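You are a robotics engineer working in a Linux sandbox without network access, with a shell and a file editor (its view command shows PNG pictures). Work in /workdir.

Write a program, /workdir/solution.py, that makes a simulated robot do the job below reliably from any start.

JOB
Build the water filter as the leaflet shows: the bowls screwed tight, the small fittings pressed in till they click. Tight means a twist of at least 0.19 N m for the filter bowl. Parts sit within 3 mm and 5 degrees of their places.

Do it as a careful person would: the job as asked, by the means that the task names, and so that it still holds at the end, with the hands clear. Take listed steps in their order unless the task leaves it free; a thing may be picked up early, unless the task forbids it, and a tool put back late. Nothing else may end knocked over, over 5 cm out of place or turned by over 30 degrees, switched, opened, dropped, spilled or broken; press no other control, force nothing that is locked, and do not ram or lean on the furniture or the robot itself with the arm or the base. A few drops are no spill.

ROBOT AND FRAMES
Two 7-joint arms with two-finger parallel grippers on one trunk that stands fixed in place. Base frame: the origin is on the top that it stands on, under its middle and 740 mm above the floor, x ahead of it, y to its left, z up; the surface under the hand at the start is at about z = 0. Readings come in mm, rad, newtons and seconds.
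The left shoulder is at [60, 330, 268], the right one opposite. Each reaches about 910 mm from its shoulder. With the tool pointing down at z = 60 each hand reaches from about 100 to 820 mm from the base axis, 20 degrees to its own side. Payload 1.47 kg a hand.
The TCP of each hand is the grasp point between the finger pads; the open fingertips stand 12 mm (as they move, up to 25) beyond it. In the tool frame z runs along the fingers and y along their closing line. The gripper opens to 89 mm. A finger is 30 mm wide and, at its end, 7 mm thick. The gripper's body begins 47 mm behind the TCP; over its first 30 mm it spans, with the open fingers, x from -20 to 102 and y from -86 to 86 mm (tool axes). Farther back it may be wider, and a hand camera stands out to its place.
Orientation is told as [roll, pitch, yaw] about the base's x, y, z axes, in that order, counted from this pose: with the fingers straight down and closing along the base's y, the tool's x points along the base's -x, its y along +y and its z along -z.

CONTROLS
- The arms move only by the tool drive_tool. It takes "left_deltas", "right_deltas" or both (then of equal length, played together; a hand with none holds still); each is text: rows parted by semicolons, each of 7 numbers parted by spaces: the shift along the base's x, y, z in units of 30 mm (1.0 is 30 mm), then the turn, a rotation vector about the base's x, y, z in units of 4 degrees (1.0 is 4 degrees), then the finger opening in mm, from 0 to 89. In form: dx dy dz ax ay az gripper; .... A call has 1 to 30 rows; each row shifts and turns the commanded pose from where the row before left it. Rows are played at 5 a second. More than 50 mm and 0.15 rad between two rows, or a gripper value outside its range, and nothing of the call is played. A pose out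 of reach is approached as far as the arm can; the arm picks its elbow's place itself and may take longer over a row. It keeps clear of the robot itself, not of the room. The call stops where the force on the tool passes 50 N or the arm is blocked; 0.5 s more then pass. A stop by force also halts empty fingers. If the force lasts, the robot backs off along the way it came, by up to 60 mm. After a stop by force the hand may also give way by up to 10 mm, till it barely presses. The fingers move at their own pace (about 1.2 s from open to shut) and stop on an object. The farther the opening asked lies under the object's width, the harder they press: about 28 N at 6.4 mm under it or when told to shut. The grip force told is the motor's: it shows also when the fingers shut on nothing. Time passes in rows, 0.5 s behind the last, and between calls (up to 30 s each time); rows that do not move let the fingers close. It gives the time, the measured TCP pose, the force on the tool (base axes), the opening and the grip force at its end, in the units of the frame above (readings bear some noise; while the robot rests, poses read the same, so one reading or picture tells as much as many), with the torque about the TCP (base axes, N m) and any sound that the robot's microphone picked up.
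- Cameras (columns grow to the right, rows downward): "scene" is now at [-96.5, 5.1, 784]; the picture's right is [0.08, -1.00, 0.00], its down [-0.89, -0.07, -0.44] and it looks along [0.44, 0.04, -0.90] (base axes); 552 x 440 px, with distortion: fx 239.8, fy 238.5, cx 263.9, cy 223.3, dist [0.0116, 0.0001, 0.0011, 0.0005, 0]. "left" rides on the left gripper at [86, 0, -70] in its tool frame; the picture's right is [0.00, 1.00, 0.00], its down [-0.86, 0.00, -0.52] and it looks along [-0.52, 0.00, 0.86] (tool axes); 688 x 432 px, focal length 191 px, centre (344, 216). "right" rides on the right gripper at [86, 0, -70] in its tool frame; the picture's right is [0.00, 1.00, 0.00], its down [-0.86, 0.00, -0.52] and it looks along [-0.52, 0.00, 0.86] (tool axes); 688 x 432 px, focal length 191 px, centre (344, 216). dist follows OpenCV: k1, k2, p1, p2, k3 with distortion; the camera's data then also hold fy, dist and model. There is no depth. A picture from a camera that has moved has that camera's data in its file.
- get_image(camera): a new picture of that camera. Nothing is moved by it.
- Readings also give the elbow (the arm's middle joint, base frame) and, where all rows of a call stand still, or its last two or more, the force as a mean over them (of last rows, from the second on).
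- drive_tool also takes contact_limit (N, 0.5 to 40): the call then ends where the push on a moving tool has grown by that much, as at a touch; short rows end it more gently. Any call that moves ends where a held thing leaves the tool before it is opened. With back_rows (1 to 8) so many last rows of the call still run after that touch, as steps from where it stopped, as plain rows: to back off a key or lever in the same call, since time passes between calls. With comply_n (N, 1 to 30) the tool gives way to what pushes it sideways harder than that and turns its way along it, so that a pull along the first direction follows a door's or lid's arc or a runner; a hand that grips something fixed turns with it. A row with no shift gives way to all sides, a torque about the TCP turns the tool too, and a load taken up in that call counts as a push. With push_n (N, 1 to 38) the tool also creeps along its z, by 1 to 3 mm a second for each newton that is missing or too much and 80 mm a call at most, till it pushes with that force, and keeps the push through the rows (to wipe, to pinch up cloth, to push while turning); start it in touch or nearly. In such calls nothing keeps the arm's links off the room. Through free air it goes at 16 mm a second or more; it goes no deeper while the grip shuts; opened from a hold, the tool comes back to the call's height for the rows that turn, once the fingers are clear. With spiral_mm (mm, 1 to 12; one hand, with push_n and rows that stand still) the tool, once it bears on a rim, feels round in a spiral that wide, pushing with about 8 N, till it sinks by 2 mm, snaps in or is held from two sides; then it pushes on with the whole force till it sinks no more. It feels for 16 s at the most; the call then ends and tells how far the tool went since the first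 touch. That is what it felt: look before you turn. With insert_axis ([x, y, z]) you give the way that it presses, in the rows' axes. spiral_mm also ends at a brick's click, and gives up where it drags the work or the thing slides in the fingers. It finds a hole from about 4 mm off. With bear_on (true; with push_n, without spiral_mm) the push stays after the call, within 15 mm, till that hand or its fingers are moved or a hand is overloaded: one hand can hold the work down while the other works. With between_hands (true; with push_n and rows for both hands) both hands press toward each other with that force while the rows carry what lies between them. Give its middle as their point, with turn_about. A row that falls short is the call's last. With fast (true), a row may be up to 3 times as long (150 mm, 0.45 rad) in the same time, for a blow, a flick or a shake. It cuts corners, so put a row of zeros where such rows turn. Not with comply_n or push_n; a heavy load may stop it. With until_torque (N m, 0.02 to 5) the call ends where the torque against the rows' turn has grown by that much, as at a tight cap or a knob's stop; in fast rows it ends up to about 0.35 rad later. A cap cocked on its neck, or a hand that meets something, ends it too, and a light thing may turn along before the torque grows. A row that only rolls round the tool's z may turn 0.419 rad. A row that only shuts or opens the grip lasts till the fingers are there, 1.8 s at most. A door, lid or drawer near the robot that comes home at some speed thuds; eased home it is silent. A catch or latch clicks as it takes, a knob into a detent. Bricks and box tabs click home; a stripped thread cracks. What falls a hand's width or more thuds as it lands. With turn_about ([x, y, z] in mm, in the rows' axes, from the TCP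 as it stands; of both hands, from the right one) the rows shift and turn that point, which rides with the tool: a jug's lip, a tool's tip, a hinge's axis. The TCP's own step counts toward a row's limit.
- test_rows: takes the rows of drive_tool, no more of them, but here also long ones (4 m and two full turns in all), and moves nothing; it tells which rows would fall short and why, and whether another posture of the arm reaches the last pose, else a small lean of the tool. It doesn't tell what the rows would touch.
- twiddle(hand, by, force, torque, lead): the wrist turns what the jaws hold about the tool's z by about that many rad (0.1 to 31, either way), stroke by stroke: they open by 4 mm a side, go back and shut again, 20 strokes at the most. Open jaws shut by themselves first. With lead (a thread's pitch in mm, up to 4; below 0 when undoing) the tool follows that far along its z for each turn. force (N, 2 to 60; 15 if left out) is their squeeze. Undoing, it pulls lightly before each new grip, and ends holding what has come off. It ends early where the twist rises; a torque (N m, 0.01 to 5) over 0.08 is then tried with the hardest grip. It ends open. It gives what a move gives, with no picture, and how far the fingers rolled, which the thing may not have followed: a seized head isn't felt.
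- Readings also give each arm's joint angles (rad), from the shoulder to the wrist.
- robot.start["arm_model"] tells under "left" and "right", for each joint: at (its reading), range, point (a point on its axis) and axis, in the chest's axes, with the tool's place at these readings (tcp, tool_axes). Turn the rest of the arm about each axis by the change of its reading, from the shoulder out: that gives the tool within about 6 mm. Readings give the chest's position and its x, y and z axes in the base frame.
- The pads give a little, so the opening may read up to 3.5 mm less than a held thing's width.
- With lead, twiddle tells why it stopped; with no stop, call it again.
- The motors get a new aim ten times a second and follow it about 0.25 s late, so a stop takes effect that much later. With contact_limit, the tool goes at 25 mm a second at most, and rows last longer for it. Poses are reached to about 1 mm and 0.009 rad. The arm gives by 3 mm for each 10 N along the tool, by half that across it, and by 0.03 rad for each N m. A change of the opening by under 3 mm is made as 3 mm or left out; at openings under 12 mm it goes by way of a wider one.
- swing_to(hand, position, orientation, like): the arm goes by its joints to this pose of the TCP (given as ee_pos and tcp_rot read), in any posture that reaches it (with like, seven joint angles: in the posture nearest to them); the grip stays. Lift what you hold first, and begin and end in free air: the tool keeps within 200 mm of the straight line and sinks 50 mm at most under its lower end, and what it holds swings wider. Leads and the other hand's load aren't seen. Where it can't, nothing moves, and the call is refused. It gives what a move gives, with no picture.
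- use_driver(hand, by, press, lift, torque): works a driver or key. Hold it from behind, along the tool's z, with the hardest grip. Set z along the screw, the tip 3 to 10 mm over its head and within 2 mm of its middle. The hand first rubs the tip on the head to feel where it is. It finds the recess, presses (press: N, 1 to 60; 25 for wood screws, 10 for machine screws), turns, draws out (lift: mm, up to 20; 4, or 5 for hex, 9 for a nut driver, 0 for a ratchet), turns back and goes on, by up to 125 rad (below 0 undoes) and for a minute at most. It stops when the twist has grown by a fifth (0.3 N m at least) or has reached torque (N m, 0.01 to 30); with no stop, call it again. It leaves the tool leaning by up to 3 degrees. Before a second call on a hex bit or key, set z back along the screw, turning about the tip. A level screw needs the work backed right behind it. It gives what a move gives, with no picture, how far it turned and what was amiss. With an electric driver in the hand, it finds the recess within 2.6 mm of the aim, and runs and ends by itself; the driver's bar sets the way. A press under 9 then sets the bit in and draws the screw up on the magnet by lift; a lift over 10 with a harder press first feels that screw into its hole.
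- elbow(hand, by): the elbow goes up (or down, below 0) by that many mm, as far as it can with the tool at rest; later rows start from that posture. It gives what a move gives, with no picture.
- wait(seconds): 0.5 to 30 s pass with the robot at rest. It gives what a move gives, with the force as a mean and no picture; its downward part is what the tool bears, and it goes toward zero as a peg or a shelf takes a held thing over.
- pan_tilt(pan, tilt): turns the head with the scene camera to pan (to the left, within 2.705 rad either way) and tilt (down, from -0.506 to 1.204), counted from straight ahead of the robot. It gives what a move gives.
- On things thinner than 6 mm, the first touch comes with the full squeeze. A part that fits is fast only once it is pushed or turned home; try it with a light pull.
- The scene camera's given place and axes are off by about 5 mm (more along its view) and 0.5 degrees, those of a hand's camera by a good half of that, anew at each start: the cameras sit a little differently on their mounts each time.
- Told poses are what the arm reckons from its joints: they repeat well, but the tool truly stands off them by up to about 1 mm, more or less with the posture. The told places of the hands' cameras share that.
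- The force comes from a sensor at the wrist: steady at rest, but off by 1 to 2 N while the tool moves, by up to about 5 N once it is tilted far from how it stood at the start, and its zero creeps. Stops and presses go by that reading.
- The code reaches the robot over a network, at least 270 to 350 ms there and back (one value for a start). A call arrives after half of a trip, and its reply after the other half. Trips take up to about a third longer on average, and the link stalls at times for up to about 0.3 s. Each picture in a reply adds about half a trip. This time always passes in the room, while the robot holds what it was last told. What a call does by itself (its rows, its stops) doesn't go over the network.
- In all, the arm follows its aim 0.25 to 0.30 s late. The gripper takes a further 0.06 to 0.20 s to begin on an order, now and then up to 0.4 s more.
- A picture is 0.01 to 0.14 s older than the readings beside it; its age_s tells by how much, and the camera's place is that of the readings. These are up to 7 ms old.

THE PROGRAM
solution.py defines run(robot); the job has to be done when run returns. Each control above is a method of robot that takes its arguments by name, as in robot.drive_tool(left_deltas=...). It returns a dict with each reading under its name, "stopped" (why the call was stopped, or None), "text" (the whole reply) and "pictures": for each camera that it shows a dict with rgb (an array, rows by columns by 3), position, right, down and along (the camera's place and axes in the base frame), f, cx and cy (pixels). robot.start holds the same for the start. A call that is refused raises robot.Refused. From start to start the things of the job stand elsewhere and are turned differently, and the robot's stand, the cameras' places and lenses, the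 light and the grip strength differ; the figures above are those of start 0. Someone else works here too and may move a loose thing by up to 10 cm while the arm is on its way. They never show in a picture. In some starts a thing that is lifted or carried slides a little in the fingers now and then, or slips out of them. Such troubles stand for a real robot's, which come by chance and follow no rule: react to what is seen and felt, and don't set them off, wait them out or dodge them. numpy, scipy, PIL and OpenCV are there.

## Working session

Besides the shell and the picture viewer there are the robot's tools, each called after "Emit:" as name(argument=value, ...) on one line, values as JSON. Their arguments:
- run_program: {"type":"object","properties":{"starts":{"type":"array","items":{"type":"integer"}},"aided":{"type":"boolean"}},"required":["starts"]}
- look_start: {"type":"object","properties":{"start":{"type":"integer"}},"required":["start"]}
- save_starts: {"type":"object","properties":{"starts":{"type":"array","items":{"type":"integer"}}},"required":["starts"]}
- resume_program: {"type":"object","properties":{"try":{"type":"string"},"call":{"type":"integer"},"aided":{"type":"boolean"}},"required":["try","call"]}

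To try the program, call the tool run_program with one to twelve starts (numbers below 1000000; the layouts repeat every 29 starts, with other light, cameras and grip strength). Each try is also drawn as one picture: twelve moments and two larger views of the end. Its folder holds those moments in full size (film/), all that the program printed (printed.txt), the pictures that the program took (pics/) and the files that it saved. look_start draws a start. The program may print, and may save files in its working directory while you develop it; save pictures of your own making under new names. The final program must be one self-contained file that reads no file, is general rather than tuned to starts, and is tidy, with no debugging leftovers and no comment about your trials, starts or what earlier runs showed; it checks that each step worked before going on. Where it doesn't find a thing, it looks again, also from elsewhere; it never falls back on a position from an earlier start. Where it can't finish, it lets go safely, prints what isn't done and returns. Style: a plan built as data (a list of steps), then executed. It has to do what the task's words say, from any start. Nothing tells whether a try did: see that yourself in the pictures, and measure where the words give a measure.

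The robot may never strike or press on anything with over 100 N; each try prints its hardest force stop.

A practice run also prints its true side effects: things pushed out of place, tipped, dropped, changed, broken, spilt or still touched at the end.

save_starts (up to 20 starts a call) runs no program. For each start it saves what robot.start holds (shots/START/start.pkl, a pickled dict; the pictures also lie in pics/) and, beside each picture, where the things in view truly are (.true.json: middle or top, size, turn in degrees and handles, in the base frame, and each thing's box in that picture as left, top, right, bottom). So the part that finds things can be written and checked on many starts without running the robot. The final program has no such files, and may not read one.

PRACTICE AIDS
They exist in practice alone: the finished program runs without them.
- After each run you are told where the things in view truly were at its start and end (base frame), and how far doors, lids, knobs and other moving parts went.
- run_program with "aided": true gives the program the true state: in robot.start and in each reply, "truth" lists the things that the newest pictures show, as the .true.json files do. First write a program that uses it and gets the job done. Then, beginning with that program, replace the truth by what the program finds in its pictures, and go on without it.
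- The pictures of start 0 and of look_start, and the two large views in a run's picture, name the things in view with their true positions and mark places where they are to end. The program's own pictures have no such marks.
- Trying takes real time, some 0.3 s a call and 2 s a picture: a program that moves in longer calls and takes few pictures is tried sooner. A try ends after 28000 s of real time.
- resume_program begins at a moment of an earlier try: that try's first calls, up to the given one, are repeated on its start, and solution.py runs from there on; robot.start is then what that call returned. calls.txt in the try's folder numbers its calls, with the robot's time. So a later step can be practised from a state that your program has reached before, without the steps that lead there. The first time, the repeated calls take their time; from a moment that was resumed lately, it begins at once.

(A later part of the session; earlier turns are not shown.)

View /tmp/m0.png

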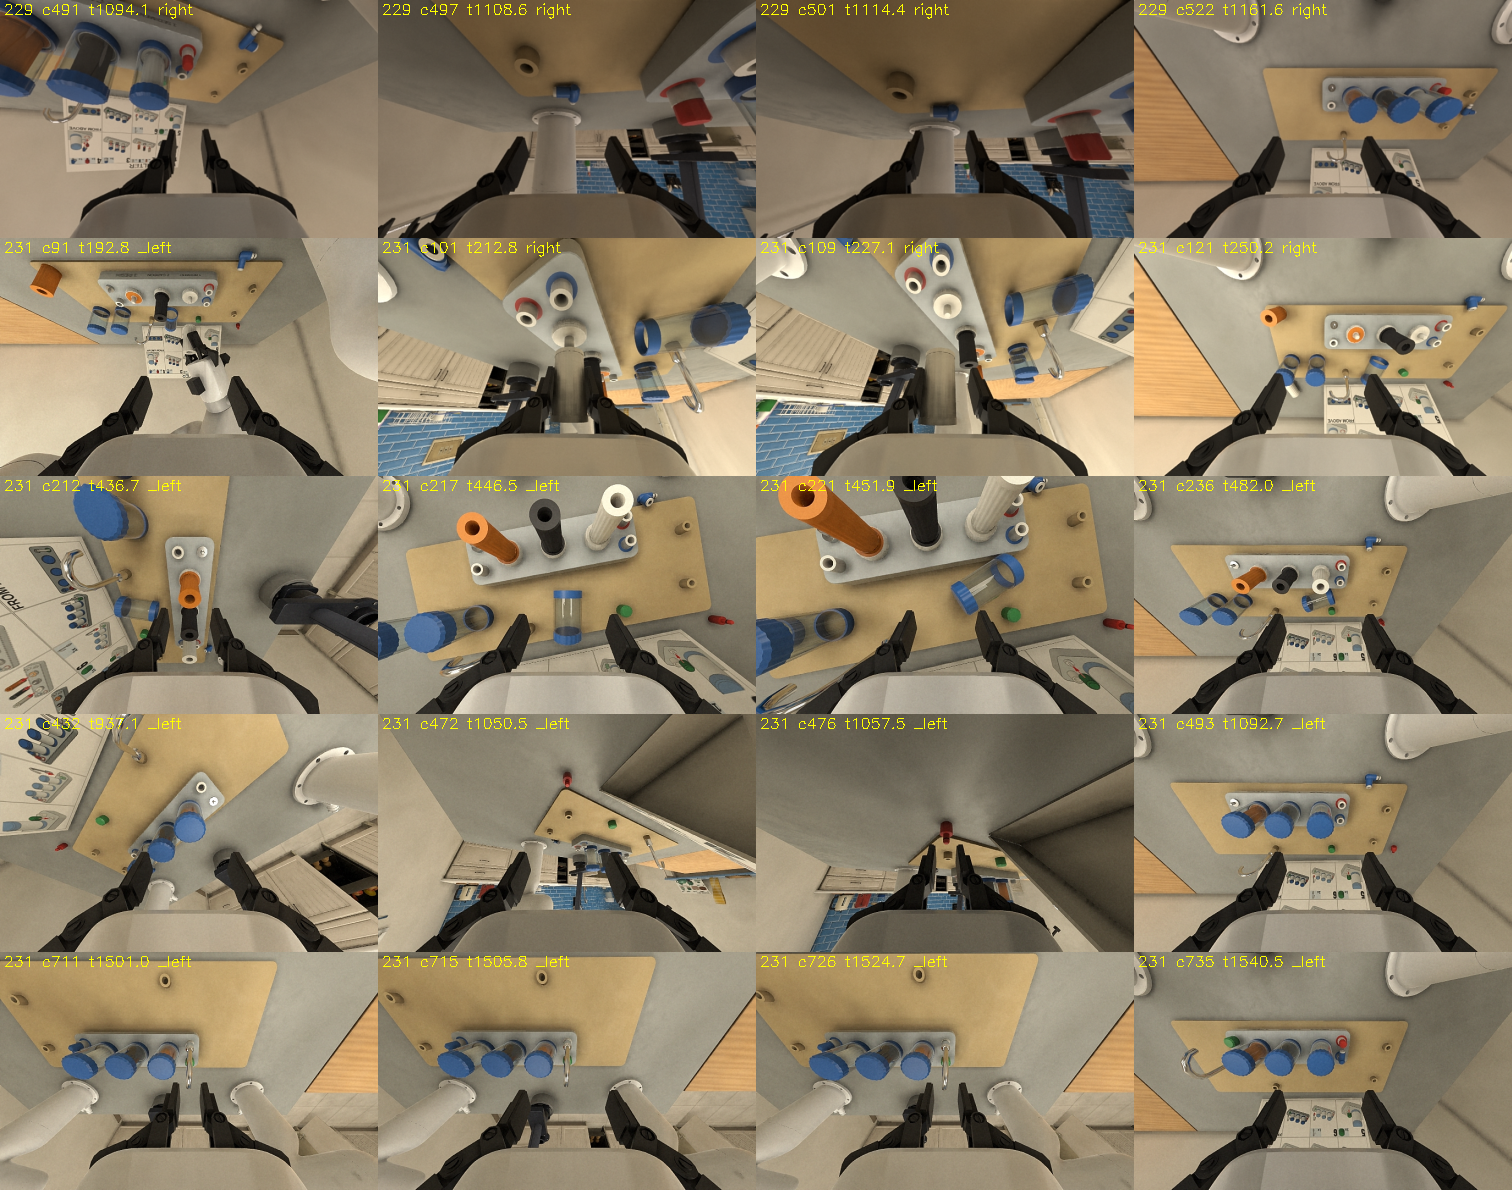

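View /tmp/m1.png

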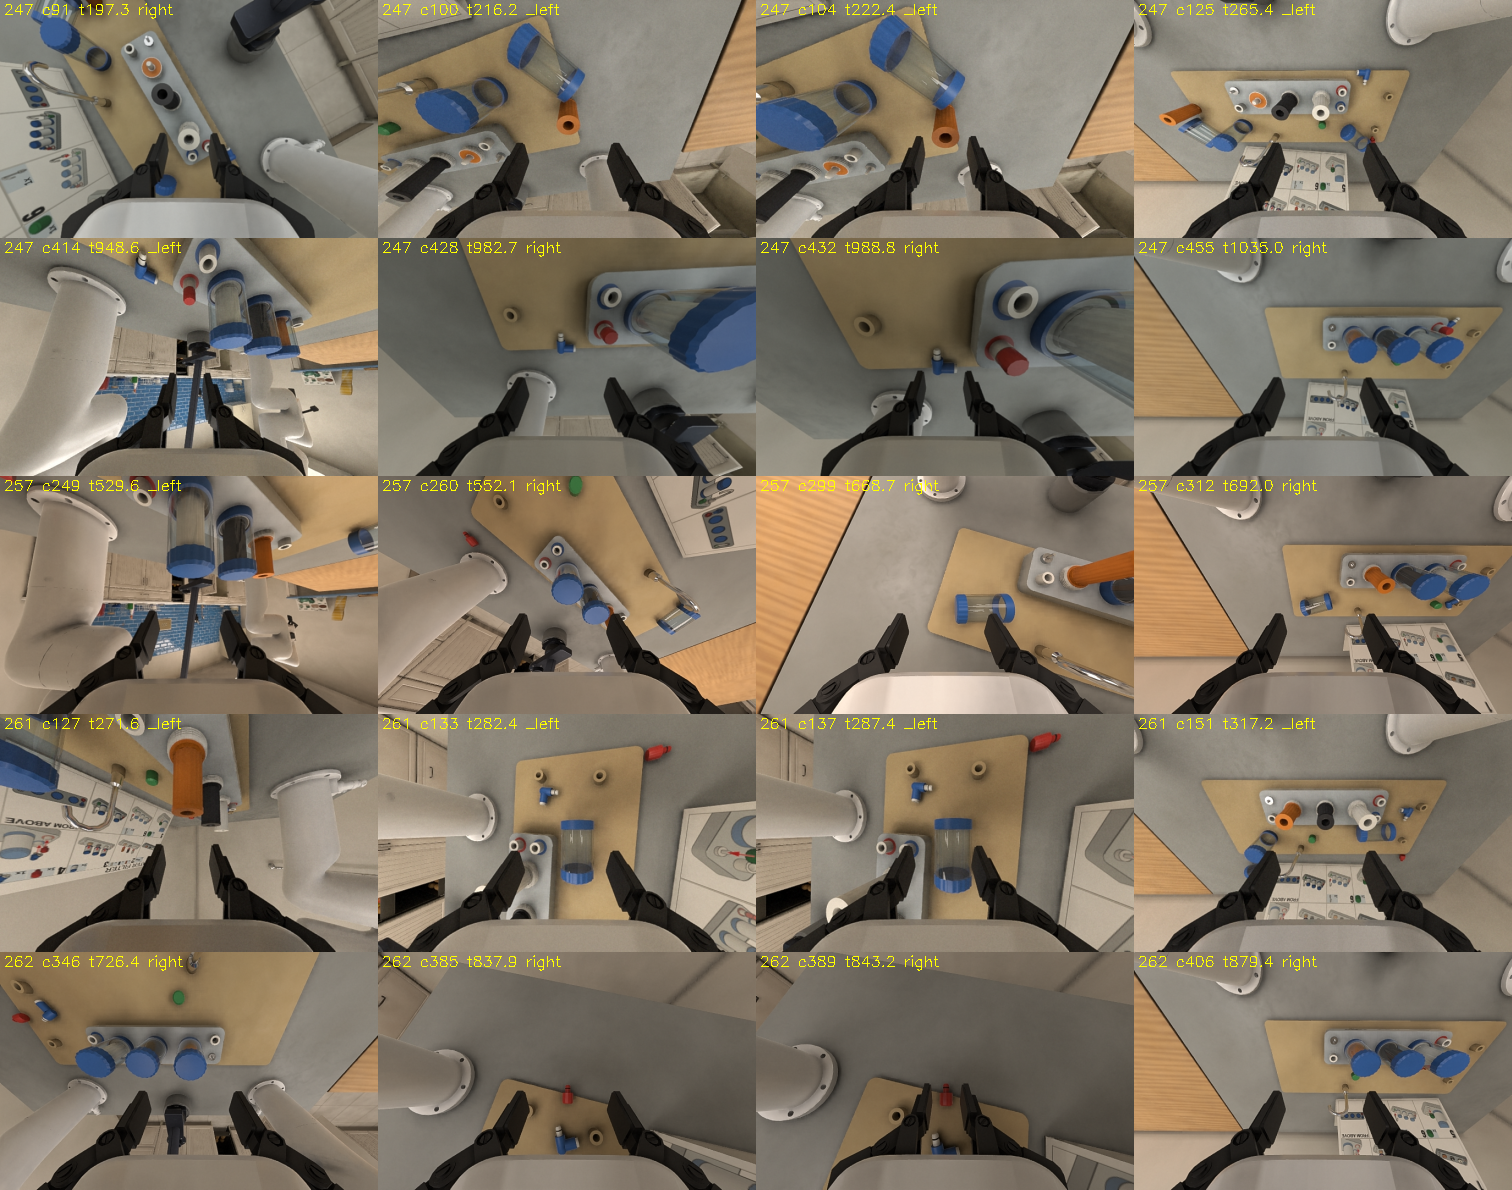

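```bash
cd /workdir; sed -n '101,112p;705,731p' runs/030_start231/calls.txt | tr '\n' ';'; cat > solution.py <<'E'
import numpy as np
def run(robot):
    def show(tag, r):
        print(tag, {k[6:]: np.round(r[k], 2).tolist() for k in ("right_ee_pos", "right_ft_force", "right_moment", "right_finger_gap", "right_gripper_force")}, r.get("stopped"))
    show("start", robot.start)
    show("wait", robot.wait(seconds=0.5)); robot.get_image(camera="right")
    show("open", robot.drive_tool(right_deltas="0 0 0 0 0 0 51"))
    show("wait", robot.wait(seconds=0.5)); robot.get_image(camera="right")
    show("open more", robot.drive_tool(right_deltas="0 0 0 0 0 0 60"))
    show("wait", robot.wait(seconds=0.5)); robot.get_image(camera="right")
    show("up", robot.drive_tool(right_deltas="0 0 0.3 0 0 0 60;0 0 0.3 0 0 0 60;0 0 0.3 0 0 0 60"))
    show("wait", robot.wait(seconds=0.5)); robot.get_image(camera="right")
E
```

```text
101 212.8 s get_image;102 215.3 s drive_tool;103 216.3 s drive_tool;104 220.6 s drive_tool;105 222.0 s drive_tool;106 223.9 s drive_tool;107 225.6 s drive_tool;108 226.8 s wait;109 227.1 s get_image;110 230.8 s drive_tool;111 232.2 s drive_tool;112 233.9 s drive_tool;705 1490.3 s drive_tool;706 1494.2 s drive_tool;707 1495.6 s drive_tool;708 1497.5 s drive_tool;709 1499.1 s drive_tool;710 1500.5 s wait;711 1501.0 s get_image;712 1503.1 s drive_tool;713 1504.2 s swing_to;714 1505.5 s wait;715 1505.8 s get_image;716 1507.7 s drive_tool;717 1509.6 s drive_tool;718 1512.2 s drive_tool;719 1514.2 s drive_tool;720 1515.4 s drive_tool;721 1518.5 s drive_tool;722 1519.9 s drive_tool;723 1521.7 s drive_tool;724 1523.1 s drive_tool;725 1524.4 s wait;726 1524.7 s get_image;727 1527.1 s drive_tool;728 1529.0 s swing_to;729 1530.8 s swing_to;730 1532.2 s wait;731 1532.5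 s get_image;
```

Emit:
resume_program(try="030_start231", call=104)

```text
start 231: the program ran to its end; ended at 232 s after 11 calls; force stops 0; side effects: wf white is still touched; picture: runs/032_start231/film.png
truly, at the start (base frame, mm): white cartridge middle [228.0, -180.0, 44.0], turned -90.0 degrees; black cartridge middle [376.0, 269.0, 44.0], turned 80.0 degrees; orange cartridge middle [199.0, -254.0, 44.0], turned -99.0 degrees; filter bowl middle [384.0, 40.0, 36.0], turned 169.0 degrees; filter bowl middle [358.0, -155.0, 57.0], turned -90.0 degrees; filter bowl middle [358.0, -245.0, 57.0], turned -90.0 degrees; filter spout middle [403.0, -77.0, 76.0], turned 0.0 degrees; inlet elbow middle [173.0, 262.0, 14.0], turned 178.0 degrees; flush stopper middle [462.0, 370.0, 16.0], turned 17.0 degrees; flow knob middle [401.0, 162.0, 19.0], turned -169.0 degrees; water filter leaflet middle [571.0, 82.0, 133.0], turned -89.0 degrees; filter base middle [246.0, 35.0, 39.0], turned -90.0 degrees; beige work board middle [308.0, 35.0, 12.0], turned -90.0 degrees
truly, at the end (base frame, mm): white cartridge middle [236.0, 130.0, 119.0], turned -90.0 degrees; black cartridge middle [246.0, 39.0, 88.0], turned 80.0 degrees; orange cartridge middle [199.0, -254.0, 44.0], turned -99.0 degrees; filter bowl middle [384.0, 40.0, 36.0], turned 169.0 degrees; filter bowl middle [358.0, -155.0, 57.0], turned -90.0 degrees; filter bowl middle [358.0, -245.0, 57.0], turned -90.0 degrees; filter spout middle [402.0, -79.0, 75.0], turned 0.0 degrees; inlet elbow middle [172.0, 262.0, 14.0], turned 178.0 degrees; flush stopper middle [462.0, 370.0, 16.0], turned 17.0 degrees; flow knob middle [401.0, 162.0, 19.0], turned -169.0 degrees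; filter base middle [246.0, 35.0, 39.0], turned -90.0 degrees; beige work board middle [308.0, 35.0, 12.0], turned -90.0 degrees; water filter leaflet middle [571.0, 82.0, 133.0], turned -89.0 degrees
start {'ee_pos': [249.4, 127.7, 98.8], 'ft_force': [-1.2, 0.0, 0.1], 'moment': [-0.05, -0.11, 0.08], 'finger_gap': 33.6, 'gripper_force': 27.8} stopped in row 17 (right hand): the force on the tool changed by as much as was asked; the commanded pose now lies on the row's line, as far along as the tool got
wait {'ee_pos': [249.4, 127.7, 98.8], 'ft_force': [-1.1, 0.1, -0.1], 'moment': [-0.03, -0.1, 0.07], 'finger_gap': 33.6, 'gripper_force': 27.8} None
open {'ee_pos': [249.4, 127.6, 98.6], 'ft_force': [-1.1, -0.1, -0.9], 'moment': [-0.03, -0.12, 0.08], 'finger_gap': 50.8, 'gripper_force': 0.0} None
wait {'ee_pos': [249.4, 127.6, 98.6], 'ft_force': [-1.1, -0.2, -0.8], 'moment': [-0.01, -0.12, 0.07], 'finger_gap': 50.8, 'gripper_force': 0.1} None
open more {'ee_pos': [249.5, 127.6, 98.5], 'ft_force': [-1.1, 0.0, -1.1], 'moment': [-0.05, -0.11, 0.08], 'finger_gap': 60.1, 'gripper_force': 0.0} None
wait {'ee_pos': [249.5, 127.6, 98.5], 'ft_force': [-1.3, 0.0, -0.9], 'moment': [-0.05, -0.14, 0.11], 'finger_gap': 60.1, 'gripper_force': 0.0} None
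up {'ee_pos': [249.3, 127.0, 125.9], 'ft_force': [-1.2, 0.1, -0.9], 'moment': [-0.06, -0.12, 0.09], 'finger_gap': 60.1, 'gripper_force': 0.1} None
wait {'ee_pos': [249.3, 127.1, 125.8], 'ft_force': [-1.3, -0.1, -1.1], 'moment': [-0.04, -0.11, 0.09], 'finger_gap': 60.1, 'gripper_force': 0.0} None
```

```bash
cd /workdir; cp dev/solution_030.py solution.py; ls runs/032_start231/pics/*.png; python3 - <<'E'
import glob,cv2,numpy as np
fs=sorted(glob.glob('/workdir/runs/032_start231/pics/*right.png'))[-4:]
ims=[cv2.resize(cv2.imread(f)[110:380,224:464],None,fx=1.6,fy=1.6,interpolation=cv2.INTER_CUBIC) for f in fs]
cv2.imwrite('/tmp/m.png',np.hstack(ims))
E
```

```text
runs/032_start231/pics/132_right.png
runs/032_start231/pics/135_right.png
runs/032_start231/pics/138_right.png
runs/032_start231/pics/141_right.png
```

View /tmp/m.png

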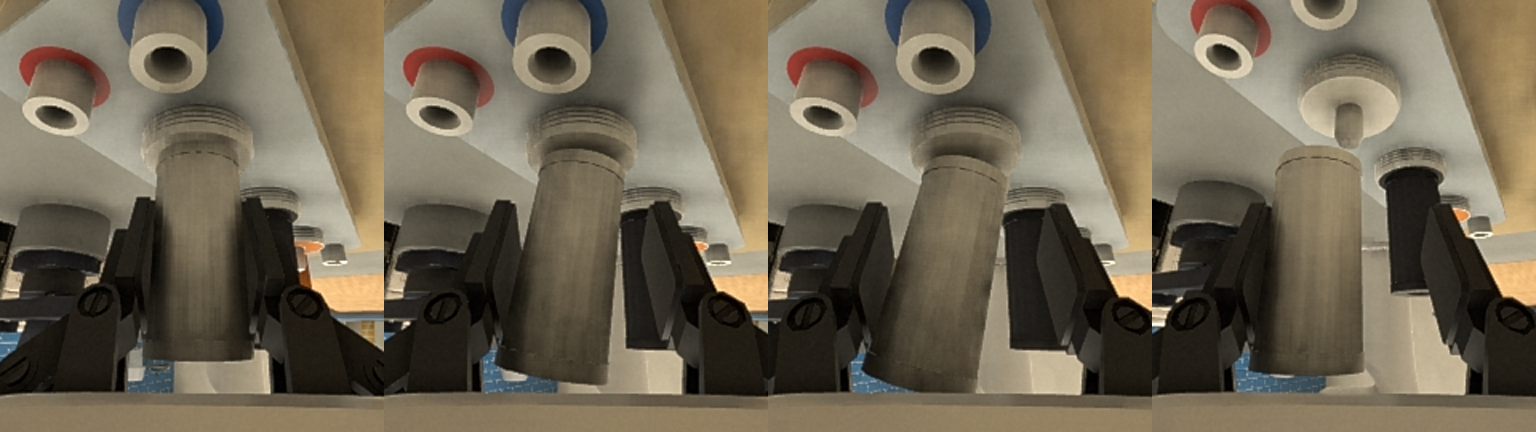

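```bash
cd /workdir; for r in runs/03[01]_*; do cmp -s $r/solution.py solution.py || echo "differs $r"; done; python3 -m py_compile solution.py && echo compiles; sed -n 1,32p solution.py; grep -nEi "open\(|pickle|truth|\.json|debug|todo|trial|layout|earlier run|start [0-9]|print\(" solution.py; echo; grep -nE "^\s*#" solution.py | grep -v -- "-----" | cut -c1-170; cat runs/03[01]_*/printed.txt | sort | uniq -c
```

```text
compiles
"""Assembles the water filter of the leaflet with two arms and their hand cameras.

Lengths are in mm and angles in rad. A pose is a 4x4 matrix in the robot's base frame. A part's own frame has its
origin at its foot and z along the axis on which it is mounted.
"""
import re
from collections import Counter, namedtuple
from contextlib import suppress
from dataclasses import dataclass, field
from functools import cache
from itertools import islice, pairwise, product

import cv2
import numpy as np
from scipy.sparse.csgraph import dijkstra
from scipy.spatial.transform import Rotation

cv2.setNumThreads(1)

HANDS = ("left", "right")
X, Y, Z = np.eye(3)
DEG = np.pi / 180
GREY, BEIGE, STEEL, WHITE, BLACK, BLUE, RED, GREEN, ORANGE, CHROME, GLASS = range(11)
UNKNOWN = -1


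class Trouble(Exception):
    """An action did not work out; the step looks again and starts over."""


class Refusal(Trouble):
    """The robot would not carry out an order, and nothing has moved."""
2115:def still_open(bench, steps):
2172:    while (steps := still_open(fitter.bench, plan)) and turns[stage := steps[0].stage] > 0:
2181:            print(f"Trying again: {trouble}.")
2190:    missing = [step.name for step in still_open(fitter.bench, PLAN)]
2191:    print(f"Not done: {', '.join(missing)}." if missing else "The filter is built.")

299:# Balls (link, x, y, z, radius) that cover the right arm standing straight up; the left one is its mirror image.
309:# The hand out to the side and the shoulder's bulge turned away from the work.
311:# Balls (x, y, z, radius) that cover a gripper at any opening, in the tool frame.
316:# The robot keeps its grippers out of these cylinders (low, high, radius) round the foot of each arm.
359:# The open fingertips as the hand's camera sees them; they tell where the camera truly sits.
551:# Groups (colour, points, weight) of points that show a colour, or do not; the search goes by the anchor.
574:# Where the pads may press: a line through the part, the way the jaws close, the width there, how far the part
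575:# reaches beside the line, how much of the line the pads must cover, how unwelcome the hold is, and the side from
576:# which the part would hide its own foot from the camera.
660:# How plain colours look against the table: mean and spread of log brightness, red over green and green over blue.
1326:# Lines in the tool frame along which the hand's camera sees well past the fingers.
1329:# A place where a part can rest: its like poses there, what each (hand, grasp, pose) costs, and what going there costs.
1346:        # A grasp is placed by how far the pads' foremost corners reach across the line and along it.
1651:# Hand positions (x, y to the hand's own side, heading in degrees) for each round of looking over the table.
1660:# How a part goes home: how far above its place it must come in, how far above it the rim is, and whether it clicks.
1666:# How a held part may have swung or slid down between the pads, how loosely that guess holds, and the fit's reaches.
2097:# The leaflet's steps; those that share a stage may be taken in any order. Places are in the frame of the filter's base.
     15 The filter is built.
      2 Trying again: the bowl is not where it was.
      3 Trying again: the left hand has lost what it held.
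      3 Trying again: the right hand has lost what it held.
      1 Trying again: the spout has not clicked in.
      1 Trying again: the white cartridge has not stayed in its place.
```

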